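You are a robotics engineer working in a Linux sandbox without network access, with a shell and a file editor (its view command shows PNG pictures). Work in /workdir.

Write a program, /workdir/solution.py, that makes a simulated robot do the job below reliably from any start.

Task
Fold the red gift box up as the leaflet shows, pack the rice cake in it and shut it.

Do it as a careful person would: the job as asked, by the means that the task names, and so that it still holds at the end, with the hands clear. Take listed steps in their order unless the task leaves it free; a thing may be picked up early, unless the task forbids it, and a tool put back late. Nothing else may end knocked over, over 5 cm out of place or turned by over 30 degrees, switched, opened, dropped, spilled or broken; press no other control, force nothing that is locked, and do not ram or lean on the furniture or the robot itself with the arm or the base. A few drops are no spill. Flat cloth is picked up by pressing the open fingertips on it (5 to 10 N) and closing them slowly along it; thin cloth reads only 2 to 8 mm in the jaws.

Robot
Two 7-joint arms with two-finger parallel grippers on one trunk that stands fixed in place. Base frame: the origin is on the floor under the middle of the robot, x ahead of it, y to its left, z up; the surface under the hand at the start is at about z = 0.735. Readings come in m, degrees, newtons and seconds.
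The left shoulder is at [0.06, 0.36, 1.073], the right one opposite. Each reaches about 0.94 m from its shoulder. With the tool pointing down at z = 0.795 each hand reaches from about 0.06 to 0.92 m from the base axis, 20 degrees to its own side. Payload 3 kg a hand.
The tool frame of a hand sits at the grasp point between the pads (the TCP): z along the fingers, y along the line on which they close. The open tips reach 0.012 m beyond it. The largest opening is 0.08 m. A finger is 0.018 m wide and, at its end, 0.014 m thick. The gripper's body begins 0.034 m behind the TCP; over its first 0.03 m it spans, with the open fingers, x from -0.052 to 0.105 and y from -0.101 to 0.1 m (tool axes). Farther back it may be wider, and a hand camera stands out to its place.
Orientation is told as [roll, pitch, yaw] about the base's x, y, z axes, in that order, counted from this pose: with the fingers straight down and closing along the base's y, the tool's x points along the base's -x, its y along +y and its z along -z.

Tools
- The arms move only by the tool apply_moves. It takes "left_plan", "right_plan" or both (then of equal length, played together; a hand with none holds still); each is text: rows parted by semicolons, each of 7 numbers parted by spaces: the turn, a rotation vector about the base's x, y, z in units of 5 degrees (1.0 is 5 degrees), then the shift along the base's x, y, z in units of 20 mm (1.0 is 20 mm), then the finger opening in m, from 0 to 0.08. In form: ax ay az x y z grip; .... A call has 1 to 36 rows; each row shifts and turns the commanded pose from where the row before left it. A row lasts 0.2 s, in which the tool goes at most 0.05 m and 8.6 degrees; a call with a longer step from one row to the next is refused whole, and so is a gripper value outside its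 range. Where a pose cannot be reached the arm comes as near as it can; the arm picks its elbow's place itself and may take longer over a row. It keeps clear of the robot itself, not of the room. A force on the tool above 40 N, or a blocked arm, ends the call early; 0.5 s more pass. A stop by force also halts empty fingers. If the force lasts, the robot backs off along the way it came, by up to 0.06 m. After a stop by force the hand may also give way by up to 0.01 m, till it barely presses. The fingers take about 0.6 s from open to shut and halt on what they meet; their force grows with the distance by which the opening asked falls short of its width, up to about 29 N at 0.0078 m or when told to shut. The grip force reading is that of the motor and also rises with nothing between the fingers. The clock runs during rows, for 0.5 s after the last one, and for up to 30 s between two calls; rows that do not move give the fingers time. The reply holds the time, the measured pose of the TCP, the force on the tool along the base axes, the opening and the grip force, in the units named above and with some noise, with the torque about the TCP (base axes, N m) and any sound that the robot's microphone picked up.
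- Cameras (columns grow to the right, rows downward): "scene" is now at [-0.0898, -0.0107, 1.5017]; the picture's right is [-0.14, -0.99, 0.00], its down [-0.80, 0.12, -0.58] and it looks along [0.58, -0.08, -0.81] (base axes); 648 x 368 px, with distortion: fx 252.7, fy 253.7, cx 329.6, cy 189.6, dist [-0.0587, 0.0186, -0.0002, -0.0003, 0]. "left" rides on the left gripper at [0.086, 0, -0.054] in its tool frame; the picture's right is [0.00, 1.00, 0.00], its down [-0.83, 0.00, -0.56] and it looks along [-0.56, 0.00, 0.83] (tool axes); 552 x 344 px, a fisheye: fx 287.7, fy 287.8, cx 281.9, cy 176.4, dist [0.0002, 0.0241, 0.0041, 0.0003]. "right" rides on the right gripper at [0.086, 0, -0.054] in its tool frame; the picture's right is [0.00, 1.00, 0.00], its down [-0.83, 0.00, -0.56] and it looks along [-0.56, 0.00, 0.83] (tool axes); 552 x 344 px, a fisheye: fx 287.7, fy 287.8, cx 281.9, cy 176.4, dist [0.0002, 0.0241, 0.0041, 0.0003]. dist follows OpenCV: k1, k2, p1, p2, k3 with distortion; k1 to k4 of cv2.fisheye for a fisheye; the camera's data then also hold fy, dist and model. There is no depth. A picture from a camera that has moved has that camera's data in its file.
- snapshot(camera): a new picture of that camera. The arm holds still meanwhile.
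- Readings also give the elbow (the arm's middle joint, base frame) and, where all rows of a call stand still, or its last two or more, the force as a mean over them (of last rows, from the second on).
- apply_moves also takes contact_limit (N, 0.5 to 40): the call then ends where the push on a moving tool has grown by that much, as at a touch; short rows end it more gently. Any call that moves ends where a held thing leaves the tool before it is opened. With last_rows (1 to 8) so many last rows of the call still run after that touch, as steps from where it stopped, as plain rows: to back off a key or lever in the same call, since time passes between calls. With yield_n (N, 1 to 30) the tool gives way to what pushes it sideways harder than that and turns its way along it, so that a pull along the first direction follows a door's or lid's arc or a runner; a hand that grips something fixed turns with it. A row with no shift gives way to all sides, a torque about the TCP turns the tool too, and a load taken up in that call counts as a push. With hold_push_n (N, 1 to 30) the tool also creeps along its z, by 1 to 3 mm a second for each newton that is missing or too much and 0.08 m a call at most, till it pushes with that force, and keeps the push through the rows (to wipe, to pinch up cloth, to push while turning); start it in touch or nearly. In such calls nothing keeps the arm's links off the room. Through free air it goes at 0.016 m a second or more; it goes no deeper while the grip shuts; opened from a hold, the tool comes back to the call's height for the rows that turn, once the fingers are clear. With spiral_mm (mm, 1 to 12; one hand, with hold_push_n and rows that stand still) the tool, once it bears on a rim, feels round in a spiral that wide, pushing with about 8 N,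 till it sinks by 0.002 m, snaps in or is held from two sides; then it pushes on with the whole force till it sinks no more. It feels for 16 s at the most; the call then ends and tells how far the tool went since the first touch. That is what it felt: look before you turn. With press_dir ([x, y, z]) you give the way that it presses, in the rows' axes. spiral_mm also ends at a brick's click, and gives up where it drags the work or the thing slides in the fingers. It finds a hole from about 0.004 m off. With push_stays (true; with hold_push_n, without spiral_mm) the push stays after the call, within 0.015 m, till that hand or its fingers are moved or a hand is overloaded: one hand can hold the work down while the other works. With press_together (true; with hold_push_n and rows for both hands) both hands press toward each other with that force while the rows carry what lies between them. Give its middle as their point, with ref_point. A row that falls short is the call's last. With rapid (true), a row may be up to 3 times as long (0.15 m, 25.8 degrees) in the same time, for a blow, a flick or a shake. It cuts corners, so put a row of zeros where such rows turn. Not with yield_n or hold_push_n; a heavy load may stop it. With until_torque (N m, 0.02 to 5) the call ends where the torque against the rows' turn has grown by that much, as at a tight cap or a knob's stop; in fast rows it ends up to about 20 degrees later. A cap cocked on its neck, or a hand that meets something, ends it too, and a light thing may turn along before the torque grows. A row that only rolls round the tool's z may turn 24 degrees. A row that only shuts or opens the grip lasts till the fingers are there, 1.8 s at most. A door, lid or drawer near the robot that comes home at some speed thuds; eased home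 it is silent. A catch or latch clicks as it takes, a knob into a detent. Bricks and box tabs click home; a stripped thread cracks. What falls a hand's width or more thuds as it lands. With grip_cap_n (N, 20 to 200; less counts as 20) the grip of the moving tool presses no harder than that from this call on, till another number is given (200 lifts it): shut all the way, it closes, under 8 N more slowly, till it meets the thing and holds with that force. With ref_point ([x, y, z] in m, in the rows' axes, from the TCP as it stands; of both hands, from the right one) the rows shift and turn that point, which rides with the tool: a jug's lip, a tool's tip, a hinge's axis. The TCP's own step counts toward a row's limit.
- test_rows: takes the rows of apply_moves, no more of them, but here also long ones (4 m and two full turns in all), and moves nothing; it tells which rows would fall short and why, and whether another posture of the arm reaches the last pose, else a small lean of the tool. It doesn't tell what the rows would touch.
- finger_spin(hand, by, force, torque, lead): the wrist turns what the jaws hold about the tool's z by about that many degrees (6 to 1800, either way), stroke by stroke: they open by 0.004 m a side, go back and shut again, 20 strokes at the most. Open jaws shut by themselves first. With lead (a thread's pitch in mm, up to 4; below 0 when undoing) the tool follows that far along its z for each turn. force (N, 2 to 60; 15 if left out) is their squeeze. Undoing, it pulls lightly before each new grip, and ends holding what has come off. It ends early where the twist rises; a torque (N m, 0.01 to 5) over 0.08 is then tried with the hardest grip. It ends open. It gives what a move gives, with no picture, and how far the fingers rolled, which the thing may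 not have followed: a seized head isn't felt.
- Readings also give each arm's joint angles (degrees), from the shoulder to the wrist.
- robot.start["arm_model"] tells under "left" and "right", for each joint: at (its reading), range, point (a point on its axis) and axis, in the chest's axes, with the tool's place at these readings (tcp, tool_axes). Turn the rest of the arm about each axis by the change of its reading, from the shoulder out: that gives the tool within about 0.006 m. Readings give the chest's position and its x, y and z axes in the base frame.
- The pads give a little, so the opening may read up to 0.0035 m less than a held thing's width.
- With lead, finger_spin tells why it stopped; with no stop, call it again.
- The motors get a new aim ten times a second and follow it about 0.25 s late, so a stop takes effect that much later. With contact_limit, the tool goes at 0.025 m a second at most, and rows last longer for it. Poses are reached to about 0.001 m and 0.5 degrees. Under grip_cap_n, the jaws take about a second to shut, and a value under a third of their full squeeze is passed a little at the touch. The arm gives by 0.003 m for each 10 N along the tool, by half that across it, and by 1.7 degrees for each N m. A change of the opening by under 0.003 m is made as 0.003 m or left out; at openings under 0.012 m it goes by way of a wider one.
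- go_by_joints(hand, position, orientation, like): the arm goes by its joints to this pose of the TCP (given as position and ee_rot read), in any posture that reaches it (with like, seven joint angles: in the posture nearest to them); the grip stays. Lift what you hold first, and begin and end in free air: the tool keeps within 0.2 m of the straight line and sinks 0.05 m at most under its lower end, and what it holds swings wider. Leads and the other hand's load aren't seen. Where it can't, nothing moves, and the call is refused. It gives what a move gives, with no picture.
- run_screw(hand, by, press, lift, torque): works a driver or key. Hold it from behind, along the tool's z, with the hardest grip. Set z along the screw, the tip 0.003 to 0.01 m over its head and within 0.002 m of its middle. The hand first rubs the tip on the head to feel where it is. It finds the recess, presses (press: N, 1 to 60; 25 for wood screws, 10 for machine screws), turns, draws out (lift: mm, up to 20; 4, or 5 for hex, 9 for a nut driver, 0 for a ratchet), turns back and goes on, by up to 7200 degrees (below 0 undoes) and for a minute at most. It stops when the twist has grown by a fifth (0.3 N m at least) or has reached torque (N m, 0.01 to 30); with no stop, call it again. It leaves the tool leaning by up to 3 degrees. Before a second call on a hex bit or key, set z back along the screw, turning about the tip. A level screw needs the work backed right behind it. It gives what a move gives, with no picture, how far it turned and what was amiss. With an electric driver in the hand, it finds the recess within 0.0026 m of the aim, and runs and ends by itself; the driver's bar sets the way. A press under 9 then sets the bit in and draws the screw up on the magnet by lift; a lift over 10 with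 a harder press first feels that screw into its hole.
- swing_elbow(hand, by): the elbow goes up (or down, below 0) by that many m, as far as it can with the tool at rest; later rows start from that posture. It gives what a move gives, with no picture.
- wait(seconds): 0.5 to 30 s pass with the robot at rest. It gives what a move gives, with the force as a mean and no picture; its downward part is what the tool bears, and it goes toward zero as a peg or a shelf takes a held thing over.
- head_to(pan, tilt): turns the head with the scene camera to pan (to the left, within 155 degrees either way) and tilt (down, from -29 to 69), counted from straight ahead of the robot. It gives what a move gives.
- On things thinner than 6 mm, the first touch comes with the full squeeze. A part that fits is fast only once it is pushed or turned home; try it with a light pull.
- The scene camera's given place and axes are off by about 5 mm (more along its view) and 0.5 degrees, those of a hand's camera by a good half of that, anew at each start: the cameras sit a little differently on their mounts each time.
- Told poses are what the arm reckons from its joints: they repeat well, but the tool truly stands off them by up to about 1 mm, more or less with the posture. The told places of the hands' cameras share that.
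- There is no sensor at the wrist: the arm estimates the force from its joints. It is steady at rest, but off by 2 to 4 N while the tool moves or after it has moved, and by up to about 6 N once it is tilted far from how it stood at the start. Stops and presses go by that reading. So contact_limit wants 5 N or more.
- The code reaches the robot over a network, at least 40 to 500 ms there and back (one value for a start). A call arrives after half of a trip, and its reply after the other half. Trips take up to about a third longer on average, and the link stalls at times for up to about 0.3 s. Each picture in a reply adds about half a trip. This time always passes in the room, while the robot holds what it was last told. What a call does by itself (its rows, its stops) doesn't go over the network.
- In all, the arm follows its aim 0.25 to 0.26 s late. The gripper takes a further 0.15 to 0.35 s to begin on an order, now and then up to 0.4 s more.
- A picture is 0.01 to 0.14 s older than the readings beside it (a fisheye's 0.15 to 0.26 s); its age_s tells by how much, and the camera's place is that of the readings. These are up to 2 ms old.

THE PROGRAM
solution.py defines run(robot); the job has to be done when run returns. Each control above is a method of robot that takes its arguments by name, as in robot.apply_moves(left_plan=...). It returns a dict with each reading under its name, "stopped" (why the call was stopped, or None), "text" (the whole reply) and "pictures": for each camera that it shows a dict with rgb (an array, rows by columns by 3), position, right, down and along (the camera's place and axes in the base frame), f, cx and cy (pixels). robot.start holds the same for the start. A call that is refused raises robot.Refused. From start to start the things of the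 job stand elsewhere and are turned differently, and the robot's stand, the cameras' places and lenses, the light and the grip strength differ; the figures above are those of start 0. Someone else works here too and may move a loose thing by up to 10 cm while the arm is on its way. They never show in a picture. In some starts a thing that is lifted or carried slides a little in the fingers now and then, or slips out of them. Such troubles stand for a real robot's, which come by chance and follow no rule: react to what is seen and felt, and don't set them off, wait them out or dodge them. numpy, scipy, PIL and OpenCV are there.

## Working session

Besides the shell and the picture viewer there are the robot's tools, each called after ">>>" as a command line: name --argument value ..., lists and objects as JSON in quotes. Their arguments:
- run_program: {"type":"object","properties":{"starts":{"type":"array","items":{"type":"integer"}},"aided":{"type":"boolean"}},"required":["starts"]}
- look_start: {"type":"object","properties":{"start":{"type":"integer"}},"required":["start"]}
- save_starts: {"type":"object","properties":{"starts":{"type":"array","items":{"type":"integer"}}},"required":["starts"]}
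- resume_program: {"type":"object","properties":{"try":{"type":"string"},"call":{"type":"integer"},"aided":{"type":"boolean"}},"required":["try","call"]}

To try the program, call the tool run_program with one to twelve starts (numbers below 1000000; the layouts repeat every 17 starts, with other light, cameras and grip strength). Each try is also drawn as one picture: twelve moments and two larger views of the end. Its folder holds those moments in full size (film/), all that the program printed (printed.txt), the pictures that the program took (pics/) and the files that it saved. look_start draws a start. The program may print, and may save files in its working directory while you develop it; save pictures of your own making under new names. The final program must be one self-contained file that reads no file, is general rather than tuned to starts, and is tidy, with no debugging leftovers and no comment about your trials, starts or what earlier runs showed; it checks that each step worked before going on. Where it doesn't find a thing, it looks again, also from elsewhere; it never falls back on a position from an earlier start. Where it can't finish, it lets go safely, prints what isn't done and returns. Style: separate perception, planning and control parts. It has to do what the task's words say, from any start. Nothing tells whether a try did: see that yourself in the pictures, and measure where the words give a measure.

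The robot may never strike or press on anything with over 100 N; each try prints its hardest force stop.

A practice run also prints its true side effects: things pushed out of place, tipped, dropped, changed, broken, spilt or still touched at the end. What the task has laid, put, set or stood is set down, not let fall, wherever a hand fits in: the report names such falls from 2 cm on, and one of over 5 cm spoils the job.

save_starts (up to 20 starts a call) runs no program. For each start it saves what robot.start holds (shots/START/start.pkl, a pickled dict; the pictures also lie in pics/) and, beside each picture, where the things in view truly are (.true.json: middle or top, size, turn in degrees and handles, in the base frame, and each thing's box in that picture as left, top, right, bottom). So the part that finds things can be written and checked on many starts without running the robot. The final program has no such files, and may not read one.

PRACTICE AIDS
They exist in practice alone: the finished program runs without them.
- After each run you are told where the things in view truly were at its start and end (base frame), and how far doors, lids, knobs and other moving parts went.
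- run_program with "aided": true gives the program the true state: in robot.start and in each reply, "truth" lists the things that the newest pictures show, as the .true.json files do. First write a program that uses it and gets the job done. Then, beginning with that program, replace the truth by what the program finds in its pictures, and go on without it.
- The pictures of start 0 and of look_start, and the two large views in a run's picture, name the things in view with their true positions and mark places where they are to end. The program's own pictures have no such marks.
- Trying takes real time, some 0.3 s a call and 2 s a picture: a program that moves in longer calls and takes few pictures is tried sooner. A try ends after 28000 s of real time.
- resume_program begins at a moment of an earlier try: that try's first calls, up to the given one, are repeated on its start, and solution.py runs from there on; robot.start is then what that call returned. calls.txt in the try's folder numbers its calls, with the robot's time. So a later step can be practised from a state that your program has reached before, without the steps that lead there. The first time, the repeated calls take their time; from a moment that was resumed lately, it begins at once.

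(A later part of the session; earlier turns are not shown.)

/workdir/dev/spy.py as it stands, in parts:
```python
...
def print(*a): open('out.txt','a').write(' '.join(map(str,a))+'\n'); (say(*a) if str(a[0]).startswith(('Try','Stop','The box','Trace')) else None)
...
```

```bash
cd /workdir; sed -n '/def open_lid/,/def fold_lid_flaps/p' src/d_job.py
```

```text
    def open_lid(self):
        self.attempt("fold the left lid wing", self.fold_wing, MIRRORED)
        self.attempt("bend the lid back", self.push_lid_back)
        self.play(PLAIN, leave_side(self.now(PLAIN)))
        self.look()

    def push_lid_back(self):
        self.hold_right_wall()
        self.play(MIRRORED, push_lid_back(self.now(MIRRORED), self.angle("back wall")))
        return self.folded("lid", -53, -38)

    def check_cake(self):
        """Looks whether the cake still lies where the hands are going."""
        cake = follow_cake(self.eyes.views(), self.board, self.cake)
        if not cake or np.linalg.norm(cake.centre - self.cake.centre) > 12:
            self.cake = cake or self.cake
            raise Trouble("the rice cake is no longer where it was")
        self.cake = cake._replace(centre=(cake.centre + self.cake.centre) / 2)

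    def line_cake_up(self):
        self.search_cake()
        if not lies_ready(self.board, self.cake):
            self.steer_cake()
            self.search_cake()
        return lies_ready(self.board, self.cake)

    def steer_cake(self):
        self.moved_last = ["left"]
        frame = steering(self.board, self.cake)[0]
        self.arms.play(frame, over_cake(self.arms.aimed(frame), 80))
        self.check_cake()
        frame, swing = steering(self.board, self.cake)
        place = cake_in_lane(self.board, self.board.from_base(frame.origin)[0])
        plan = steer_cake(swing, frame.from_base(place.centre)[:2])
        self.arms.play(frame, over_cake(self.arms.aimed(frame), 60), astride_cake() + plan)
        self.arms.play(frame, astride_cake(), contact_limit=6)
        self.check_cake()
        self.arms.play(frame, plan)
        self.cake = place

    def take_cake(self, onward):
        """Both hands take the cake by its ends, with their elbows placed for the plan that goes on from that hold."""
        self.attempt("line the rice cake up", self.line_cake_up)
        for flight in over_cake_ends(self.now(PLAIN), hold_of(self.box.frame, self.cake)):
            self.play(PLAIN, [flight])
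        self.check_cake()
        hold = hold_of(self.box.frame, self.cake)
        self.play(PLAIN, [fly(**cake_ends(hold, CLEAR_SPAN, 35))], take_cake_ends(hold) + onward(hold))
        self.play(PLAIN, beside_cake_ends(hold), contact_limit=6)
        self.check_cake()
        self.play(PLAIN, take_cake_ends(hold))
        return hold

    def pack_cake(self):
        self.attempt("pack the rice cake", self.lay_cake)

    def lay_cake(self):
        start = hold_now(self.now(PLAIN)) or self.take_cake(lambda hold: bring_cake(hold) + lay_cake())
        self.play(PLAIN, bring_cake(start))
        if cake_is_at(self.eyes.views(), held_cake(self.box.frame, OVER_BOX)):
            self.play(PLAIN, lay_cake())
        self.play(PLAIN, clear_off(self.now(PLAIN)))
        self.park_hands()
        self.look()
        return cake_is_inside(self.box, self.eyes.views())

    def put_cake_back(self):
        start, end = hold_now(self.now(PLAIN)), hold_of(self.box.frame, self.cake)
        with contextlib.suppress(Trouble):
            self.play(PLAIN, return_cake(start, end), contact_limit=8)
        self.play(PLAIN, release_cake(hold_now(self.now(PLAIN)) or end))

    # Leaflet steps 6 and 7: wings, tuck flap and lid

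    def fold_lid_flaps(self):
```

```bash
cd /workdir && ls runs/102_start729 && tail -45 runs/102_start729/calls.txt | cut -c1-200
```

```text
calls.txt
film
film.png
pics
printed.txt
solution.py
219 438.5 s snapshot
220 441.8 s apply_moves
221 442.2 s snapshot
222 442.7 s snapshot
223 443.2 s snapshot
224 444.6 s apply_moves
225 446.0 s apply_moves
226 448.2 s apply_moves
227 448.6 s snapshot
228 449.1 s snapshot
229 449.5 s snapshot
230 451.8 s apply_moves
231 452.8 s apply_moves
232 454.2 s apply_moves
233 454.6 s snapshot
234 455.1 s snapshot
235 455.5 s snapshot
236 458.0 s apply_moves
237 458.3 s snapshot
238 458.8 s snapshot
239 459.3 s snapshot
240 460.9 s apply_moves
241 462.2 s apply_moves
242 463.7 s apply_moves
243 464.0 s snapshot
244 464.5 s snapshot
245 465.0 s snapshot
246 467.3 s apply_moves
247 469.1 s apply_moves
248 470.3 s apply_moves
249 470.6 s snapshot
250 471.1 s snapshot
251 471.5 s snapshot
252 473.4 s apply_moves
253 473.7 s snapshot
254 474.2 s snapshot
255 474.7 s snapshot
256 476.3 s apply_moves
257 477.7 s apply_moves
258 479.2 s apply_moves
259 479.5 s snapshot
260 480.0 s snapshot
261 480.5 s snapshot
262 482.7 s apply_moves
263 483.8 s apply_moves
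```

View /workdir/runs/102_start731/film.png

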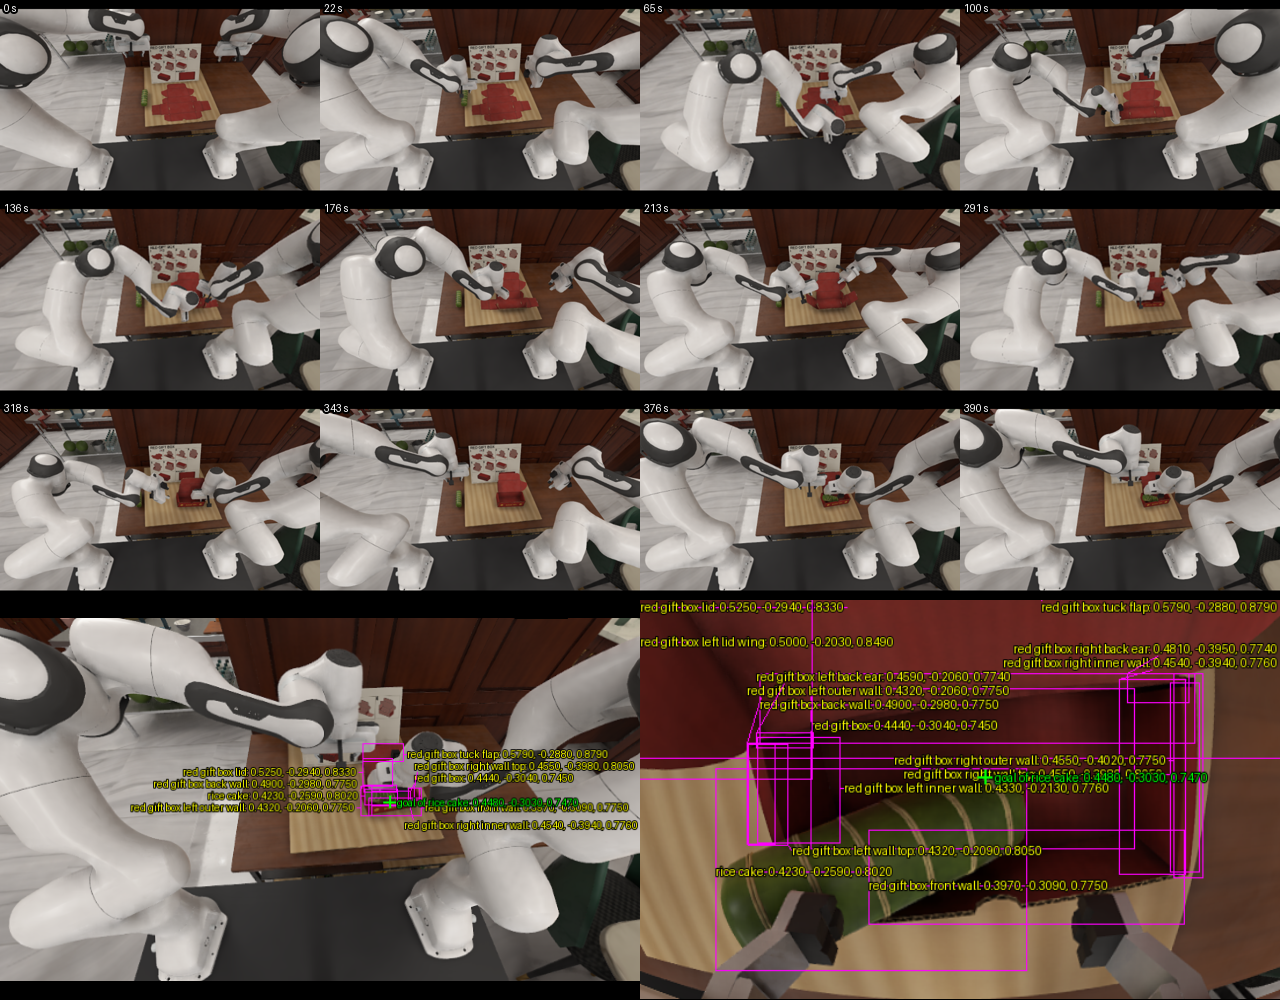

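```bash
cd /workdir && tail -42 runs/102_start731/calls.txt | tr '\n' ';'; echo; sed -n 176,220p runs/102_start729/calls.txt | tr '\n' ';'; echo; cat src/a_control.py | sed -n 95,380p
```

```text
167 342.3 s apply_moves;168 342.6 s snapshot;169 342.9 s snapshot;170 343.2 s snapshot;171 346.6 s apply_moves;172 350.9 s apply_moves;173 351.1 s snapshot;174 351.5 s snapshot;175 351.8 s snapshot;176 353.4 s apply_moves;177 355.6 s apply_moves;178 355.9 s snapshot;179 356.2 s snapshot;180 356.5 s snapshot;181 359.6 s apply_moves;182 367.7 s apply_moves;183 368.9 s apply_moves;184 369.8 s apply_moves;185 370.8 s apply_moves;186 371.0 s snapshot;187 371.4 s snapshot;188 371.7 s snapshot;189 373.5 s apply_moves;190 374.9 s apply_moves;191 375.9 s apply_moves;192 376.1 s snapshot;193 376.4 s snapshot;194 376.8 s snapshot;195 378.9 s apply_moves;196 379.9 s apply_moves;197 380.8 s apply_moves;198 381.1 s snapshot;199 381.4 s snapshot;200 381.8 s snapshot;201 383.8 s apply_moves;202 384.9 s apply_moves;203 385.8 s apply_moves;204 386.1 s snapshot;205 386.4 s snapshot;206 386.7 s snapshot;207 388.7 s apply_moves;208 389.6 s apply_moves;
176 372.5 s snapshot;177 373.0 s snapshot;178 375.5 s swing_elbow;179 377.3 s apply_moves;180 379.5 s apply_moves;181 379.9 s snapshot;182 380.4 s snapshot;183 380.8 s snapshot;184 384.0 s apply_moves;185 392.2 s apply_moves;186 395.5 s apply_moves;187 395.8 s snapshot;188 396.3 s snapshot;189 396.8 s snapshot;190 399.6 s apply_moves;191 401.0 s apply_moves;192 401.3 s snapshot;193 401.9 s snapshot;194 402.4 s snapshot;195 405.6 s apply_moves;196 405.9 s snapshot;197 406.4 s snapshot;198 406.9 s snapshot;199 413.3 s apply_moves;200 415.3 s apply_moves;201 415.6 s snapshot;202 416.1 s snapshot;203 416.6 s snapshot;204 419.9 s apply_moves;205 420.9 s apply_moves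;206 422.2 s apply_moves;207 423.2 s apply_moves;208 428.5 s apply_moves;209 428.9 s snapshot;210 429.4 s snapshot;211 429.9 s snapshot;212 433.1 s apply_moves;213 433.4 s snapshot;214 433.9 s snapshot;215 434.4 s snapshot;216 437.2 s apply_moves;217 437.5 s snapshot;218 438.0 s snapshot;219 438.5 s snapshot;220 441.8 s apply_moves;
    _, _, z, w = rotation.as_quat()
    twist = (2 * np.arctan2(z, w) - least) % (2 * np.pi) + least
    return np.append((rotation * Rotation.from_euler("z", -twist)).as_rotvec()[:2], twist)


def blend(hand, start, end, share):
    """A pose between two others; the hand never twists the far way round, where its wrist's range ends."""
    least = np.radians(LEAST_TWIST[hand])
    x, y, twist = (1 - share) * tilt_and_twist(start.axes, least) + share * tilt_and_twist(end.axes, least)
    axes = (Rotation.from_rotvec([x, y, 0]) * Rotation.from_euler("z", twist)).as_matrix() @ FINGERS_DOWN
    return Pose(start.point + share * (end.point - start.point), axes, end.gap)


def refined(hand, way):
    return [way[0]] + [blend(hand, a, b, share) for a, b in zip(way, way[1:])
                       for share in np.linspace(0, 1, 2 + int(angle_between(a.axes, b.axes) / 20))[1:]]


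def rows_along(way, step):
    """How many rows it takes to reach each pose of a way from its first."""
    legs = [max(np.linalg.norm(b.point - a.point) / step, angle_between(a.axes, b.axes) / ROW_TURN, 1e-6)
            for a, b in zip(way, way[1:])]
    return np.concatenate([[0], np.cumsum(legs)])


def sample(hand, way, marks, count):
    poses = []
    for mark in np.linspace(0, marks[-1], count + 1)[1:]:
        leg = min(np.searchsorted(marks, mark - 1e-9), len(way) - 1)
        poses.append(blend(hand, way[leg - 1], way[leg], (mark - marks[leg - 1]) / (marks[leg] - marks[leg - 1])))
    return poses


def row_text(start, end):
    swing = Rotation.from_matrix(end.axes @ start.axes.T).as_rotvec(degrees=True)
    numbers = [*swing / 5, *(end.point - start.point) / 20, end.gap / 1000]
    return " ".join(f"{number:.5f}" for number in numbers)


class Arm:
    """Kinematics of one arm, for many postures at once."""

    def __init__(self, start, hand):
        model, chest = start["arm_model"][hand], np.array(start["chest position"])
        to_base = np.array(start["chest axes"]).T
        self.home, self.limits = np.radians(model["at"]), np.radians(model["range"]).T
        self.points = (np.array(model["point"]) @ to_base.T + chest) * 1000
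        self.axes = np.array(model["axis"]) @ to_base.T
        self.axes /= np.linalg.norm(self.axes, axis=1, keepdims=True)
        self.tcp = (to_base @ model["tcp"] + chest) * 1000
        self.tool = to_base @ np.array(model["tool_axes"]).T
        self.outward = 1 if hand == "left" else -1

    def forward(self, joints):
        """The joints' points and axes, the TCP and the tool's axes."""
        swing, shift = np.eye(3) + np.zeros((len(joints), 3, 3)), np.zeros((len(joints), 3))
        points, axes = [], []
        for point, axis, angle in zip(self.points, self.axes, (joints - self.home).T):
            points.append(swing @ point + shift)
            axes.append(swing @ axis)
            swing = swing @ Rotation.from_rotvec(angle[:, None] * axis).as_matrix()
            shift = points[-1] - swing @ point
        return np.stack(points, 1), np.stack(axes, 1), swing @ self.tcp + shift, swing @ self.tool

    def reach(self, pose, joints, rounds, plane=None):
        """Least-motion steps toward the pose, as the controller takes them; a plane's normal also places the elbow."""
        for _ in range(rounds):
            points, axes, tcp, tool = self.forward(joints)
            error = np.hstack([(pose.point - tcp) / 300,
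                               Rotation.from_matrix(pose.axes @ tool.transpose(0, 2, 1)).as_rotvec()])
            rates = np.dstack([np.cross(axes, tcp[:, None] - points) / 300, axes])
            if plane is not None:
                lift = np.einsum("njk,nk->nj", np.cross(axes, points[:, 3:4] - points), plane) * (np.arange(7) < 3)
                error = np.column_stack([error, np.einsum("nk,nk->n", points[:, 0] - points[:, 3], plane) / 300])
                rates = np.dstack([rates, lift / 300])
            gram = rates.transpose(0, 2, 1) @ rates + 1e-4 * np.eye(error.shape[1])
            step = (rates @ np.linalg.solve(gram, error[..., None]))[..., 0]
            joints = joints + step / np.maximum(1, np.abs(step).max(1, keepdims=True) / 0.3)
        return joints, np.linalg.norm(error, axis=1)

    def swivel_axes(self, wrist):
        """The outward and upward directions across the line from the shoulder to the wrist."""
        along = wrist - self.points[0]
        level = np.cross([0, 0, 1], along)
        up = np.cross(along, level)
        level, up = (axis / np.linalg.norm(axis, axis=-1, keepdims=True) for axis in (level, up))
        return self.outward * level, up

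    def swivel(self, joints):
        """How far the elbow is swung outward from upright."""
        points = self.forward(joints)[0]
        out, up = (((points[:, 3] - points[:, 0]) * axis).sum(1) for axis in self.swivel_axes(points[:, 4]))
        return np.degrees(np.arctan2(out, up))

    def swung(self, pose, joints, swivel):
        """The postures with the tool still at the pose and the elbow swung to the given angles, which must be near."""
        out, up = self.swivel_axes(self.forward(joints)[0][:, 4])
        c, s = cos_sin(np.reshape(swivel, (-1, 1)))
        return self.reach(pose, joints, 4, c * out - s * up)[0]

    def swings(self, pose, joints):
        """For each posture, itself and those that the elbow swings to without meeting a limit or flipping the wrist."""
        found = [joints]
        for step in (-10, 10):
            now = joints
            for _ in range(7):
                swivel = self.swivel(now) + step
                then = self.swung(pose, now, swivel)
                free = (self.room(then) > np.minimum(0.5, self.room(now))) & (np.abs(then - now).max(1) < 0.5)
                useful = np.abs(swivel - 55) < np.maximum(40, np.abs(swivel - step - 55))
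                now = np.where((free & useful)[:, None], then, now)
                found.append(now)
        return np.stack(found, 1)

    def elbow_out(self, pose):
        """A posture for the pose from which the elbow can be swung without passing over the shoulder."""
        heading = -self.outward * np.degrees(np.arctan2(*(pose.point - self.points[0])[1::-1]))
        joints = self.reach(pose, np.radians([[heading - 60, 45, 80, 130, -45, 65, 0]]), 30)[0]
        for swivel in steps(self.swivel(joints)[0], 20):
            joints = self.swung(pose, joints, swivel)
        joints[:, 6] = (joints[:, 6] - self.limits[0, 6]) % (2 * np.pi) + self.limits[0, 6]
        return joints

    def stretch(self, pose):
        """How far the wrist is from the shoulder, as a share of what the arm reaches with ease."""
        return np.linalg.norm(pose.point - 220 * pose.axes[:, 2] - self.points[0]) / 770

    def room(self, joints):
        """The least distance of a joint from its limit, or of the wrist from lying straight, in tens of degrees."""
        low, high = self.limits
        return np.degrees(np.minimum(np.minimum(joints - low, high - joints).min(1), joints[:, 5])) / 10

    def follow(self, joints, poses):
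        """Where each posture ends after the poses, and its ease on the way: from 1 on, all joints have room."""
        ease = np.full(len(joints), np.inf)
        for pose in poses:
            before, (joints, error) = joints, self.reach(pose, joints, 3)
            stride = np.degrees(np.abs(joints - before)).max(1)
            ease = np.min([ease, self.room(joints), 3 - error / 0.004, 3.2 - stride / 10, self.swivel(joints) / 12], 0)
        return joints, ease


class Arms:
    """Plays planned beats on the robot and keeps track of where both hands were sent."""

    def __init__(self, robot):
        self.robot, self.reply = robot, robot.start
        self.arm = {hand: Arm(robot.start, hand) for hand in HANDS}
        self.aim = {hand: self.measured(hand) for hand in HANDS}
        self.heard = ""

    def call(self, control, **arguments):
        try:
            self.reply = {**self.reply, **getattr(self.robot, control)(**arguments)}
        except self.robot.Refused as refusal:
            raise Trouble(str(refusal)) from refusal
        self.heard += self.reply["text"].partition("heard:")[2]
        return self.reply

    def measured(self, hand):
        axes = Rotation.from_euler("xyz", self.reply[hand + "_ee_rot"], degrees=True).as_matrix() @ FINGERS_DOWN
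        return Pose(np.array(self.reply[hand + "_position"]) * 1000, axes, float(np.clip(self.gap(hand), 0, 80)))

    def gap(self, hand):
        return self.reply[hand + "_finger_gap"] * 1000

    def grip(self, hand):
        return self.reply[hand + "_grip_force"]

    def pinches(self, hand):
        """Whether the jaws, told to shut, have card between them."""
        return self.aim[hand].gap == 0 and 1.5 < self.gap(hand) < 13

    def force(self, hand):
        return np.array(self.reply[hand + "_force"])

    def joints(self, hand):
        return np.radians([self.reply[hand + "_joint angles"]])

    def aimed(self, frame):
        return {hand: frame.pose_from_base(self.aim[frame.hand(hand)]) for hand in HANDS}

    def settle(self, hand):
        """Takes the pose of an unloaded hand as its aim, since the controller's aim drifts at stops and releases."""
        if np.linalg.norm(self.force(hand)) < 7:
            self.aim[hand] = self.measured(hand)._replace(gap=self.aim[hand].gap)

    def tracks(self, frame, beats):
        """The pose of each hand after every row, beginning with the one it starts from."""
        tracks = {hand: [self.aim[hand]] for hand in HANDS}
        for step, least, ways, _ in beats:
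            ways = {frame.hand(hand): map(frame.pose_to_base, way) for hand, way in ways.items()}
            ways = {hand: refined(hand, [tracks[hand][-1], *way]) for hand, way in ways.items()}
            marks = {hand: rows_along(way, step) for hand, way in ways.items()}
            count = max([least] + [int(np.ceil(mark[-1] - 0.01)) for mark in marks.values()])
            for hand, track in tracks.items():
                track += sample(hand, ways[hand], marks[hand], count) if hand in ways else [track[-1]] * count
        return tracks

    def play(self, frame, beats, later=(), **options):
        """Later beats are not played, but the elbows are placed to suit them too."""
        free = beats[0].free
        flight = len(self.tracks(frame, beats[:1])["left"]) if free and len(beats) + len(later) > 1 else 0
        hands = {frame.hand(hand) for each in (*beats, *later) for hand in each.ways}
        tracks = self.tracks(frame, [*beats, *later])
        whole = all([self.place_elbow(hand, tracks[hand], 1 if free else 0.3, flight) for hand in sorted(hands)])
        for hand in map(frame.hand, beats[0].ways if free else ()):
            self.settle(hand)
        self.send(self.tracks(frame, beats if whole else beats[:1]), options)
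        if not whole:
            tracks = self.tracks(frame, [*beats[1:], *later])
            for hand in sorted(hands):
                self.place_elbow(hand, tracks[hand], 1, 0)
            self.send(self.tracks(frame, beats[1:]), options)

    def place_elbow(self, hand, track, enough, flight):
        """Swings the elbow, with the tool at rest, to where the arm follows the track best.

        Tells whether that will do, or another swing is due after the first poses of the track, the flight.
        """
        arm, joints = self.arm[hand], self.joints(hand)
        if track[-1] is track[0] or arm.swivel(joints)[0] < 4 or arm.follow(joints, track[1:])[1][0] >= enough:
            return True
        postures = arm.swings(track[0], joints)[0]
        ease, whole = arm.follow(postures, track)[1], True
        if flight and ease.max() < 1:
            landed, first = arm.follow(postures, track[:flight])
            second = arm.follow(arm.swings(track[flight - 1], landed).reshape(-1, 7), track[flight - 1:])[1]
            in_two = np.minimum(first, second.reshape(len(postures), -1).max(1))
            if in_two.max() > ease.max() + 0.2:
                ease, whole = in_two, False
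        rise = arm.forward(postures)[0][:, 3, 2] - arm.forward(joints)[0][0, 3, 2]
        best = np.argmax(np.minimum(ease, 1.8) + 0.2 * (np.abs(rise) < 1) - arm.swivel(postures) / 400)
        if abs(rise[best]) >= 1:
            self.call("swing_elbow", hand=hand, by=float(rise[best]) / 1000)
            self.settle(hand)
        return whole

    def send(self, tracks, options):
        """Sends the tracks as rows.

        Card that gives way in the jaws is reported as a thing lost, and a hand that presses may be stopped by a jolt:
        the rows go on after the first kind of stop, and twice after the second.
        """
        jolts = 0
        while len(tracks["left"]) > 1:
            parts = {hand: track[:CALL_ROWS + 1] for hand, track in tracks.items()}
            moving = [hand for hand, part in parts.items() if part[-1] is not part[0]] or HANDS
            plans = {hand + "_plan": ";".join(map(row_text, parts[hand], parts[hand][1:])) for hand in moving}
            self.call("apply_moves", **plans, **options)
            stop = self.reply["stopped"] or ""
            self.aim = {hand: part[-1] for hand, part in parts.items()}
            if not stop and "out of reach" not in self.reply["text"]:
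                tracks = {hand: track[CALL_ROWS:] for hand, track in tracks.items()}
                continue
            rows = min([len(parts["left"]) - 1] + [int(row) for row in re.findall(r"row (\d+)", stop)])
            for hand in HANDS if stop else moving:
                self.aim[hand] = self.measured(hand)._replace(gap=parts[hand][rows].gap)
            jolts += "held thing left" not in stop
            if not stop or jolts > 2 or "contact_limit" in options:
                raise Trouble(stop or "a hand fell short")
            tracks = self.rest_of(tracks, rows, moving)

    def rest_of(self, tracks, rows, moving):
        """The tracks from where the hands were stopped, which may be a little before the end of so many rows."""
        def distance(row):
            pairs = [(tracks[hand][row], self.aim[hand]) for hand in moving]
            return sum(np.linalg.norm(a.point - b.point) + angle_between(a.axes, b.axes) for a, b in pairs).round()
        reached = min(range(rows, 0, -1), key=distance)
        return {hand: [*(blend(hand, self.aim[hand], track[reached], share) for share in (0, 1 / 3, 2 / 3)),
                       *track[reached:]] for hand, track in tracks.items()}

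    def is_cramped(self, hand):
        """Whether the elbow has turned inward, or the shoulder or the wrist has flipped."""
        joints = self.joints(hand)
        return self.arm[hand].swivel(joints)[0] < 6 or min(joints[0, 1], joints[0, 5]) < 0

    def spread_elbow(self, hand, pose):
        """Goes to the pose with the elbow outward, where the arms keep clear of each other."""
        arm, angles = self.arm[hand], Rotation.from_matrix(pose.axes @ FINGERS_DOWN).as_euler("xyz", degrees=True)
        with contextlib.suppress(Trouble):
            if abs(arm.swivel(self.joints(hand))[0]) > 15:
                self.call("swing_elbow", hand=hand, by=0.3)
            self.call("go_by_joints", hand=hand, position=list(pose.point / 1000), orientation=list(angles),
                      like=list(np.degrees(arm.elbow_out(pose)[0])))
        self.settle(hand)
```

```bash
cd /workdir && sed -n '/^def cake_in_lane/,/^def take_wings/p' src/c_plan.py | head -190
```

```text
def cake_in_lane(board, u, v=CAKE_LANE):
    return Cake(board.to_base((u, v, CAKE_SIZE[2] / 2 - BOARD)), board.yaw, 0)


def choose_cake_place(board, workplace):
    """Along the lane, no farther off than it takes."""
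    cakes = [cake_in_lane(board, u, CAKE_LANE + 20) for u in range(-60, 131, 10)]
    return max(cakes, key=lambda cake: min(cake_clearance(workplace, cake), 25))


def draw_back(now, hands):
    return [beat(BRISK, **{hand: shifted(drawn_back(now[hand], 30), z=30) for hand in hands})]


def stand_up(now, hands):
    """For a hand that cannot draw back, because its wrist leans toward the robot."""
    return [beat(BRISK, **{hand: upright(shifted(now[hand], z=30)) for hand in hands})]


def survey(view):
    """Both hands look down on the blank: first from the front, then from the sides."""
    pose = (tips((20, -150, 240), attitude(back=15), 76), tips((50, -175, 200), attitude(90), 76))[view]
    return [both(FAST, [pose])._replace(free=True)]


WING_EDGE, FLAP_EDGE = (200, 110), (57, 185)


def slide_forward(distance, left, right):
    """Each hand pushes the far edge of the lid wing or of the side flap on its side."""
    def pusher(edge, pushed, z):
        return tips((edge[0] - pushed, -edge[1], z), attitude(90, back=-12), 4)

    def pushers(pushed, z):
        return dict(left=mirror(pusher(left, pushed, z)), right=pusher(right, pushed, z))
    return [fly(**pushers(-8, 60)),
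            beat(BRISK, **pushers(-8, 8)),
            beat(SLOW, **pushers(-8, -0.6)),
            beat(7, **pushers(distance, -0.6)),
            beat(BRISK, **pushers(distance - 4, 20)),
            both(FAST, [tips((40, -165, 150), attitude(90), 76)])]


def swung(pose, pivot, axis, angle):
    """The pose after a turn about a line through the pivot."""
    swing = turn(axis, angle)
    return Pose(swing @ (pose.point - pivot) + pivot, swing @ pose.axes, pose.gap)


def wall_grip(angle, v, gap=0, reach=40):
    """Jaws astride the front wall, which stands at that angle from flat."""
    return Pose(about(FRONT, reach, 180 - angle, v), attitude(-90, back=angle - 90), gap)


def front_scoop(u, z, back=-26, side=0):
    return pad(-1, (u, 18, z), attitude(-90, back, side), SCOOP_GAP)


def floor_holder(u, z):
    return tips((u, -95, z), attitude(back=30), 76)


def scoop_arc(crease, radius, end):
    start = [front_scoop(-104, -3), front_scoop(-100, 0, -28), front_scoop(-97, 5, -32)]
    arc = [front_scoop(*about(crease, radius, 180 - a, 0)[::2], -32, np.interp(a, (12, 25, 55, 90), (0, 8, 10, 18)))
           for a in steps(600 / radius, end)]
    return start, arc


def touch_blank(now, u):
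    return [fly(right=[at_height(now["right"], max(now["right"].point[2], 36)), floor_holder(u, 26)]),
            beat(BRISK, right=floor_holder(u, 11)),
            beat(SLOW, right=floor_holder(u, -1))]


def bear_down(now, hand, depth):
    return [beat(SLOW, **{hand: shifted(now[hand], z=-depth)})]


def scoop_front_edge(now, start):
    return [fly(left=[at_height(now["left"], max(now["left"].point[2], 56)), front_scoop(-112, 40, -12, 8)]),
            beat(BRISK, left=front_scoop(-112, 6)),
            beat(SLOW, left=[front_scoop(-112, -3), *start])]


def ease_back_crease(now):
    """With the back wall held down, lifting the front edge bends the back crease, so the lid stands off the board."""
    start, arc = scoop_arc(BACK, 142, 52)
    down = [shifted(pose, u=-3) for pose in arc[::-1]] + [front_scoop(-110, -3)]
    return [*scoop_front_edge(now, start), beat(BRISK, left=arc), beat(BRISK, left=down)]


def leave_front_edge():
    return [beat(BRISK, left=[front_scoop(-130, -2), front_scoop(-126, 50, -12, 8)])]


def fold_front_wall(now):
    start, arc = scoop_arc(FRONT, 50, 132)
    return [*scoop_front_edge(now, start),
            beat(FOLD, left=arc),
            beat(rows=2),
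            beat(BRISK, left=arc[::-1][:7] + [front_scoop(-90, 66, -32, 10)])]


def hold_side_flap():
    def holder(z):
        return tips((-4, 166, z), attitude(-90, side=24), 46)
    return [fly(left=[tips((-64, 136, 90), attitude(-90, side=10), 46), holder(40)]),
            beat(BRISK, left=holder(11)),
            beat(3, left=holder(-1))]


def fold_back_wall(now, wall, v, gap):
    """The fingers get under the far edge of the lid and bring it over."""
    def pusher(radius, elevation):
        return put((9, 0, TIP), about(BACK, radius, elevation, v), attitude(back=18), gap)
    under, above = max(wall - 3, 5), pusher(208, wall + 11)
    arc = [pusher(196, under)] + [pusher(182, a) for a in steps(under + 11, 140)]
    return [fly(right=[shifted(now["right"], z=35), shifted(above, u=-90, v=-60, z=40), shifted(above, z=25)]),
            beat(BRISK, right=pusher(208, under)),
            beat(FOLD, right=arc[:2]),
            beat(30, right=arc[2:]),
            beat(rows=2),
            beat(right=arc[::-1][:6] + [pusher(228, 72)])]


def take_front_wall(now, angle):
    grip = wall_grip(angle, 70, 30, reach=32)
    return [fly(left=[upright(at_height(now["left"], 100)), drawn_back(grip, 70)],
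                right=tips((60, -220, 200), attitude(), 76)),
            beat(BRISK, left=grip),
            beat(left=grip._replace(gap=0))]


def ear_point(end, wall, fold, along, up):
    """A point of the right ear of the front (-1) or back (1) wall: along from its hinge, up from the wall's foot."""
    (cw, sw), (cf, sf) = cos_sin(wall), cos_sin(fold)
    return np.array([end * (HALF_WIDTH + up * cw - along * sf * sw), -95 - along * cf,
                     CARD / 2 + up * sw + along * sf * cw])


def fold_ear(end, wall):
    """The pad of the outer finger meets the free edge of the front (-1) or back (1) ear aslant and sweeps it round."""
    slant = 45 if end > 0 else 35
    axes = attitude(end * slant, back=-10 if end > 0 else 0, side=-6)

    def pusher(fold):
        along, up = np.interp(fold, (45, 90), (40, 32)), np.interp(fold, (45, 90), (30, 24))
        return pad(-1, ear_point(end, wall, fold, along, up) - (0, 0, 9), axes, 40)
    c, s = cos_sin(slant)
    start = shifted(pusher(0), u=end * 12 * s, v=-12 * c)
    arc = [pusher(fold) for fold in steps(0, 130 if end > 0 else 122, 15)]
    return [fly(right=at_height(start, 95)),
            beat(BRISK, right=start),
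            beat(FOLD, right=arc),
            beat(),
            beat(BRISK, right=arc[::-1][:5] + [shifted(arc[3], u=end * 4, v=-4)]),
            beat(right=at_height(arc[3], 95))]


def carry(now, u, v, yaw):
    """The free hand goes along, which keeps it out of the way and the box in its sight."""
    return [beat(BRISK, **{hand: shifted(swung(now[hand], np.zeros(3), "z", yaw), u, v) for hand in HANDS})]


def beside(radius, elevation, inward=0.0, z=CARD / 2):
    """A point at that radius from a line along the right side; elevation counts from outward."""
    c, s = cos_sin(elevation)
    return np.array([0, -HALF_LENGTH + inward - radius * c, z + radius * s])


def raise_side(now, pivot, tilt):
    """The left hand tips the box about v = pivot; the right one gets a pad under the side flap and folds it up."""
    def scoop(point):
        return pad(-1, point, attitude(side=-27), 44)
    tipped = swung(now["left"], np.array([0, pivot, 0]), "x", -tilt)
    arc = [scoop(beside(np.interp(a, (20, 90), (112, 100)), a)) for a in steps(16, 106)]
    return [fly(right=[at_height(now["right"], 100), scoop((0, -240, 70))]),
            beat(BRISK, left=tipped, right=scoop((0, -238, 12))),
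            beat(FOLD, right=scoop((0, -217, 14))),
            beat(FOLD, left=now["left"], right=arc[0]),
            beat(BRISK, right=arc),
            beat(),
            beat(BRISK, right=arc[::-1][:5] + [scoop(beside(135, 45))])]


def let_go_front(now):
    opened = now["left"]._replace(gap=30)
    return [beat(left=opened), beat(left=[drawn_back(opened, 50), tips((-20, 230, 170), attitude(-45), 40)])]
```

```bash
cd /workdir && grep -n "^def \|^[A-Z_, ]* = " src/c_plan.py | sed -n '48,85p' | tr '\n' ' '; echo; sed -n '/^def hold_of/,/^def release_cake/p' src/c_plan.py
```

```text
298:def retake_lid(wall, lid, low): 302:def swing_lid(now, angle): 306:def let_go_lid(now): 311:def palm(u, v, z, lean=10, back=-23): 316:def bar_side(now): 332:def lift_bar(now): 337:ROLL_U = -15 340:def side_jaws(inward, z, side, gap): 344:def roll_side(pinned): 367:DOUBLE_WALL = 9.3 370:def seat_side(): 374:def squeeze_side(gap, z=22): 379:def press_side(gap, z): 384:def clamp_side(): 392:def leave_side(now): 399:def on_lid(wall, lid, along, depth, v): 405:PARKED = tips((0, -240, 170), attitude(70, side=-25), 40) 408:def park(now, higher=0): 412:def push_lid_back(now, wall): 425:def set_lid(now, wall, lid, stages): 437:LOOSE_GAP, SLACK = 48, 16  # the cake turns that far between jaws that are that far open 440:def lies_ready(board, cake): 447:def steering(board, cake): 455:def loose_jaws(z, gap, yaw=0, place=(0, 0)): 459:def over_cake(now, z): 463:def astride_cake(): 467:def steer_cake(swing, place): 479:HOLD_HEIGHT, HOLD_SPAN, CLEAR_SPAN = 27, 61, 90 480:FINGER_BACK = (0, -54, TIP) 481:OVER_BOX, IN_BOX = Hold(-10, 0, 75, 0, 18), Hold(4, 0, 4.5, 0, 18) 482:OVER_LID = 205 485:def hold_of(frame, cake): 490:def held_cake(frame, hold): 494:def cake_ends(hold, span=HOLD_SPAN, rise=0): 502:def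 hold_now(now): 511:def over_cake_ends(now, hold): 518:def beside_cake_ends(hold): 522:def take_cake_ends(hold): 
def hold_of(frame, cake):
    """For a cake on the table; the right hand takes its near end."""
    return Hold(*frame.from_base(cake.centre)[:2], -BOARD, (cake.yaw - frame.yaw + 70) % 180 - 160, 0)


def held_cake(frame, hold):
    return Cake(frame.to_base((hold.u, hold.v, hold.z + CAKE_SIZE[2] / 2)), frame.yaw + hold.yaw + 90, 0)


def cake_ends(hold, span=HOLD_SPAN, rise=0):
    """The back of each hand's inner finger stands at that span from the cake's middle."""
    axes = turn("z", hold.yaw) @ turn("y", -hold.lean)
    middle = np.array([hold.u, hold.v, hold.z + HOLD_HEIGHT + rise])
    return {hand: put(FINGER_BACK, middle + side * span * axes[:, 1], axes @ attitude(twist), 80)
            for hand, side, twist in (("left", 1, 0), ("right", -1, 180))}


def hold_now(now):
    """The hold that the hands are in, or None."""
    left, right = (now[hand].point + now[hand].axes @ FINGER_BACK for hand in HANDS)
    if abs(np.linalg.norm(left - right) / 2 - HOLD_SPAN) > 4 or min(now[hand].gap for hand in HANDS) < 80:
        return None
    return Hold(*(left + right) / 2 - (0, 0, HOLD_HEIGHT), np.degrees(np.arctan2(*(left - right)[1::-1])) - 90,
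                np.degrees(np.arccos(min(-now["left"].axes[2, 2], 1))))


def over_cake_ends(now, hold):
    """The right hand crosses over the box once the left one has made room."""
    ends = cake_ends(hold, CLEAR_SPAN, 60)
    crossing = [at_height(pose, OVER_LID) for pose in (now["right"], shifted(ends["right"], v=-40))]
    return [fly(left=ends["left"]), fly(right=[*crossing, ends["right"]])]


def beside_cake_ends(hold):
    return [beat(SLOW + 1, **cake_ends(hold, CLEAR_SPAN))]


def take_cake_ends(hold):
    return [beat(SLOW, **cake_ends(hold)), beat(rows=2)]


def carry_cake(step, *holds):
    """Row by row, so that the hands keep their distance."""
    beats = []
    for start, end in zip(holds, holds[1:]):
        change = np.subtract(end, start)
        rows = int(max(np.linalg.norm(change[:3]) / step, np.abs(change[3:]).max() / 5)) + 1
        beats += [beat(**cake_ends(Hold(*between))) for between in np.linspace(start, end, rows + 1)[1:]]
    return beats


def bring_cake(hold):
    """The cake is kept low while it is turned beside the box; the wrists lean toward the robot, off the lid."""
    lifted = hold._replace(z=max(hold.z, 14))
    beside = Hold(OVER_BOX.u, min(hold.v, 345), lifted.z, 0, hold.lean)
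    return carry_cake(FOLD, hold, lifted) + carry_cake(BRISK, lifted, beside, OVER_BOX._replace(v=beside.v), OVER_BOX)


def release_cake(hold):
```

```bash
cd /workdir && cat > solution.py <<'E'
def run(robot):
    s=robot.start
    print(s['text'][:1800])
E
ls runs/102_start731/pics | tail -30 | tr '\n' ' '
```

```text
201_scene.json 201_scene.png 202_left.json 202_left.png 203_right.json 203_right.png 209_scene.json 209_scene.png 210_left.json 210_left.png 211_right.json 211_right.png 215_scene.json 215_scene.png 216_left.json 216_left.png 217_right.json 217_right.png 221_scene.json 221_scene.png 222_left.json 222_left.png 223_right.json 223_right.png 227_scene.json 227_scene.png 228_left.json 228_left.png 229_right.json 229_right.png 
```

>>> resume_program --try "102_start731" --call 182 --aided true

```text
start 731: the program ran to its end; ended at 370 s after 0 calls; force stops 0; side effects: gift roll is still touched; picture: runs/103_start731/film.png
truly, at the start (base frame, m): red gift box middle [0.386, -0.192, 0.745], turned -89.0 degrees; rice cake middle [0.488, 0.082, 0.765], turned -3.0 degrees; red gift box inside top [0.39, -0.192, 0.747], turned -89.0 degrees; red gift box right inner wall middle [0.389, -0.384, 0.745], turned to -0.0 degrees (shut 90.0, open 0.0); red gift box right back ear middle [0.462, -0.305, 0.745], turned to 0.0 degrees (shut 90.0, open 0.0); red gift box right lid wing middle [0.538, -0.297, 0.745], turned to 0.0 degrees (shut 90.0, open 0.0); red gift box right wall top middle [0.389, -0.352, 0.745], turned to -0.0 degrees (shut 90.0, open 0.0); red gift box right outer wall middle [0.388, -0.32, 0.745], turned to 0.0 degrees (shut 90.0, open 0.0); red gift box left lid wing middle [0.534, -0.08, 0.745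], turned to 0.0 degrees (shut 90.0, open 0.0); red gift box left back ear middle [0.458, -0.075, 0.745], turned to 0.0 degrees (shut 90.0, open 0.0); red gift box left inner wall middle [0.382, 0.001, 0.745], turned to -0.0 degrees (shut 90.0, open 0.0); red gift box right front ear middle [0.314, -0.308, 0.745], turned to -0.0 degrees (shut 90.0, open 0.0); red gift box left wall top middle [0.383, -0.031, 0.745], turned to -0.0 degrees (shut 90.0, open 0.0); gift box leaflet middle [0.749, -0.185, 0.877], turned -89.0 degrees; red gift box lid middle [0.536, -0.189, 0.745], turned to -0.0 degrees (shut 90.0, open 0.0); red gift box left outer wall middle [0.383, -0.064, 0.745], turned to 0.0 degrees (shut 90.0, open 0.0)
truly, at the end (base frame, m): red gift box middle [0.421, -0.432, 0.782], turned -76.0 degrees; rice cake middle [0.43, -0.157, 0.841], turned 90.0 degrees; red gift box inside top [0.424, -0.431, 0.78], turned -76.0 degrees; red gift box left wall top middle [0.442, -0.327, 0.819], turned to 84.6 degrees (shut 90.0, open 0.0); red gift box left front ear middle [0.397, -0.339, 0.837], turned to 88.7 degrees (shut 90.0, open 0.0); red gift box left outer wall middle [0.419, -0.33, 0.8], turned to 88.8 degrees (shut 90.0, open 0.0); red gift box left inner wall middle [0.422, -0.337, 0.801], turned to 94.7 degrees (shut 90.0, open 0.0); red gift box left back ear middle [0.451, -0.326, 0.767], turned to 88.7 degrees (shut 90.0, open 0.0); red gift box left lid wing middle [0.522, -0.294, 0.749], turned to 0.9 degrees (shut 90.0, open 0.0); red gift box front wall middle [0.403, -0.436, 0.846], turned to 59.4 degrees (shut 90.0, open 0.0); red gift box back wall middle [0.477, -0.417, 0.747], turned to 55.2 degrees (shut 90.0, open 0.0); gift box work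 board middle [0.571, -0.188, 0.739], turned -89.0 degrees; red gift box lid middle [0.549, -0.399, 0.748], turned to -4.6 degrees (shut 90.0, open 0.0); red gift box tuck flap middle [0.618, -0.382, 0.746], turned to -1.0 degrees (shut 90.0, open 0.0); red gift box right back ear middle [0.5, -0.518, 0.765], turned to 64.3 degrees (shut 90.0, open 0.0); red gift box right front ear middle [0.43, -0.548, 0.844], turned to -0.7 degrees (shut 90.0, open 0.0)
truly, parts that move: red gift box right inner wall turns from 90 (shut) to 0 (open) degrees: -0 at the start, -1.1 to -0 on the way, -0.5 at the end; red gift box right back ear turns from 90 (shut) to 0 (open) degrees: 0 at the start, -0.1 to 65.9 on the way, 64.3 at the end; red gift box right lid wing turns from 90 (shut) to 0 (open) degrees: 0 at the start, -0.2 to 1.8 on the way, 0.2 at the end; red gift box right wall top turns from 90 (shut) to 0 (open) degrees: -0 at the start, -0 to 27.1 on the way, 27 at the end; red gift box right outer wall turns from 90 (shut) to 0 (open) degrees: 0 at the start, 0 to 1.9 on the way, 1.1 at the end; red gift box left lid wing turns from 90 (shut) to 0 (open) degrees: 0 at the start, 0 to 0.9 on the way, 0.9 at the end; red gift box left back ear turns from 90 (shut) to 0 (open) degrees: 0 at the start, 0 to 90.8 on the way, 88.7 at the end; red gift box left inner wall turns from 90 (shut) to 0 (open) degrees: -0 at the start, -0 to 108.2 on the way, 94.7 at the end
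time_s: 369.8
left_position: [0.429, -0.0411, 0.8582]
left_ee_rot: [0.4, -17.9, -1.7]
left_force: [-1.1, 5.4, -2.7]
left_ft_torque: [-0.22, -0.03, -0.19]
left_finger_gap: 0.0793
left_grip_force: 0.1
left_joint angles: [-16.6, 41.0, 66.0, 129.2, -79.3, 48.5, 102.2]
left_elbow: [0.3041, 0.354, 1.2902]
right_position: [0.4226, -0.2726, 0.8581]
right_ee_rot: [0.5, 18.2, 178.8]
right_force: [-0.6, -3.0, -0.6]
right_ft_torque: [-0.19, -0.07, 0.12]
right_finger_gap: 0.0792
right_grip_force: 0.0
right_joint angles: [-89.2, 22.4, 88.3, 160.4, -91.9, 21.8, -95.1]
right_elbow: [0.144, -0.4819, 1.3639]
left joints allow a turn about the tool's z of: [310.0, -20.0]
right joints allow a turn about the tool's z of: [210.0, -110.0]
chest position: [-0.0, 0.0002, 1.0729]
chest axes: [[1.0, -0.0001, 0.0002], [0.0001, 1.0, -0.0001], [-0.0002, 0.0001, 1.0]]
head pan, tilt: [-4.5, 54.3]
```

```bash
cd /workdir && sed -n '/^def cake_clearance/,/^def cake_in_lane/p' src/c_plan.py; sed -n '/^def release_cake/,/^def on_tuck/p' src/c_plan.py | head -40;  sed -n '/    def attempt/,/    def fold_long_walls/p' src/d_job.py
```

```text
def cake_clearance(workplace, cake):
    """How far the cake lies from the left hand's room."""
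    return (workplace.from_base(cake_hull(cake))[:, None, :2] - HAND_ROOM).max(2).min()


def choose_workplace(board, cake=None):
    """Of the places on the board that are clear of the leaflet and the cake, the one that the arms reach best."""
    def fits(place):
        floor = board.from_base(place.to_base([(u, v, 0) for u, v in PANELS["floor"].outline]))
        return ((np.abs(floor[:, :2]) < BOARD_HALF - 15).all() and board.from_base(place.origin)[0] <= -115
                and (cake is None or cake_clearance(place, cake) >= 10))

    def strain(place):
        x, y, _ = place.origin
        return np.hypot(2.5 * (x - 455), y + 160 - 1.5 * max(x - 470, 0))
    places = [GROUND.moved(x, y, yaw=-2) for x in range(410, 541, 5)
              for y in range(-260, -39, 5) if x <= 490 or y >= -90]
    return min(filter(fits, places), key=strain, default=None)


def cake_in_lane(board, u, v=CAKE_LANE):
def release_cake(hold):
    return [beat(SLOW, **cake_ends(hold, 72)), beat(FOLD, **cake_ends(hold, 72, 40)),
            beat(BRISK, **cake_ends(hold, CLEAR_SPAN, 110))]


def lay_cake():
    return carry_cake(FOLD, OVER_BOX, IN_BOX._replace(z=45), IN_BOX) + release_cake(IN_BOX)


def slide_cake(start, end):
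    return carry_cake(FOLD, start, start._replace(z=start.z + 4), end._replace(z=end.z + 4), end) + release_cake(end)


def return_cake(hold, end):
    return carry_cake(BRISK, hold, hold._replace(v=end.v), end._replace(z=hold.z), end)


def clear_off(now):
    """Both hands rise from the cake's ends, and the right one goes back to its own side."""
    return [beat(left=at_height(now["left"], OVER_LID), right=at_height(shifted(now["right"], v=-40), OVER_LID)),
            beat(right=Pose(np.array([0, -170, OVER_LID]), attitude(90), 76))]


def fold_wing(now, wall, lid):
    """The rear finger, reaching in from the side, sweeps the right wing round."""
    def pusher(depth, v):
        return put((-7, -30, TIP), on_lid(wall, lid, 54, depth, v), attitude(90, back=90 - lid, side=-52), 60)
    start = pusher(-25, -124)
    arc = [pusher(*spot) for spot in ((-3, -124), (18, -118), (32, -105), (38, -88), (35, -72), (30, -58))]
    clear = drawn_back(now["right"], 60)
    return [fly(right=[clear, tips((clear.point[0], -170, 170), attitude(45, side=-25), 60), drawn_back(start, 50)]),
            beat(BRISK, right=start),
            beat(FOLD, right=arc),
            beat(),
            beat(BRISK, right=[arc[4], arc[3], pusher(36, -125)]),
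            beat(right=drawn_back(pusher(36, -125), 50))]


def on_tuck(wall, lid, fold, radius, v):
    def attempt(self, what, step, *arguments):
        """Repeats a step until it tells that it has worked."""
        for _ in range(TRIES):
            if self.board:
                self.mend_postures()
            try:
                if step(*arguments):
                    return
                print(f"Trying to {what}: it has not worked yet.")
            except Trouble as trouble:
                print(f"Trying to {what}: {trouble}.")
                self.back_off()
                if self.board:
                    self.look([crease for crease in ("front wall", "back wall", "lid") if self.angle(crease) < 80])
        raise GiveUp(f"could not {what}")

    def folded(self, crease, expected, least):
        """Looks whether a crease has been folded far enough."""
        self.expect({crease: expected})
        self.look([crease])
        return (self.angle(crease) - least) * (expected - least) >= 0

    def hold(self, side, hand, plan):
        """Unless the hand pinches card already, it takes hold by the plan."""
        def take():
            self.play(side, plan(self.now(side)))
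            if not self.arms.pinches(holder):
                raise Trouble("the jaws are empty")
            return True
        holder = self.box.frame.mirrored(side).hand(hand)
        if not self.arms.pinches(holder):
            self.attempt("take hold of the box", take)

    def hold_front_wall(self, side=PLAIN):
        self.hold(side, "left", lambda now: take_front_wall(now, self.angle("front wall")))

    def hold_right_wall(self):
        self.hold(PLAIN, "right", lambda _: clamp_side())

    def hold_left_wall(self):
        self.hold(PLAIN, "left", take_side_wall)

    def hold_lid(self, low):
        self.hold(MIRRORED, "left", lambda now: take_lid(now, *self.wall_and_lid(), low))

    def regrip_lid(self, changed, low):
        """Lets the box settle on the board before it is measured."""
        self.play(MIRRORED, set_gap(self.now(MIRRORED), "left", 30))
        self.look(changed)
        self.play(MIRRORED, retake_lid(*self.wall_and_lid(), low))

    # Finding things and making room

    def survey(self):
        blank = find_blank(self.eyes.views())
        if not blank:
            pan, tilt = self.arms.reply["head pan, tilt"]
            self.arms.call("head_to", pan=-20 * np.sign(pan), tilt=tilt)
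            self.arms.play(GROUND.moved(420, -120), survey(0))
            return False
        self.box, views = blank, []
        for view in (0, 1):
            self.play(PLAIN, survey(view))
            views += self.eyes.views()
        views = self.eyes.balance(find_blank(views) or blank, views)
        blank = self.eyes.calibrate(find_blank(views) or blank, views)
        if blank:
            self.box, self.board = blank, find_board(views, blank.frame)
            self.cake = find_cake(views, self.board, self.board.origin, 560)
        return bool(blank)

    def search_cake(self):
        """The left hand looks down where the cake was last seen, then round about."""
        if self.now(PLAIN)["right"].point[1] > -100:
            self.play(PLAIN, clear_off(self.now(PLAIN)))
        guess = self.cake or Cake(self.board.to_base((-60, BOARD_HALF[1], 20)), self.board.yaw, 0)
        first = steering(self.board, guess)[0]
        others = [Frame(first.origin + (x, y, 0), -90) for x, y in ((-120, 60), (-60, -150), (-140, -330))]
        for frame in (first, *others):
            self.arms.play(frame, over_cake(self.arms.aimed(frame), 200))
            cake = find_cake(self.eyes.views(), self.board, frame.origin, 260)
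            if cake:
                self.cake = cake
                return
        raise GiveUp("the rice cake is not to be seen")

    def make_room(self):
        for hand in HANDS:
            self.arms.spread_elbow(hand, self.arms.aim[hand])
        self.attempt("find the flat box", self.survey)
        self.attempt("line the rice cake up", self.line_cake_up)
        if not choose_workplace(self.board, self.cake):
            self.attempt("move the rice cake aside", self.move_cake_aside)
        self.play(PLAIN, survey(1))
        self.look()

    def move_cake_aside(self):
        place = choose_cake_place(self.board, self.workplace())
        end = hold_of(self.box.frame, place)
        start = hold_now(self.now(PLAIN)) or self.take_cake(lambda hold: slide_cake(hold, end))
        self.play(PLAIN, slide_cake(start, end))
        self.cake = place
        self.search_cake()
        return np.linalg.norm(self.cake.centre - place.centre) < 30

    def workplace(self):
        return choose_workplace(self.board, self.cake) or choose_workplace(self.board) or self.board.moved(-160)

    # Leaflet step 2: front and back wall

    def fold_long_walls(self):
```

>>> save_starts --starts '[729,731]'

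```text
shots/729: start.pkl, pics/000_scene.true.json, pics/000_right.true.json, pics/000_left.true.json
shots/731: start.pkl, pics/000_scene.true.json, pics/000_right.true.json, pics/000_left.true.json
```

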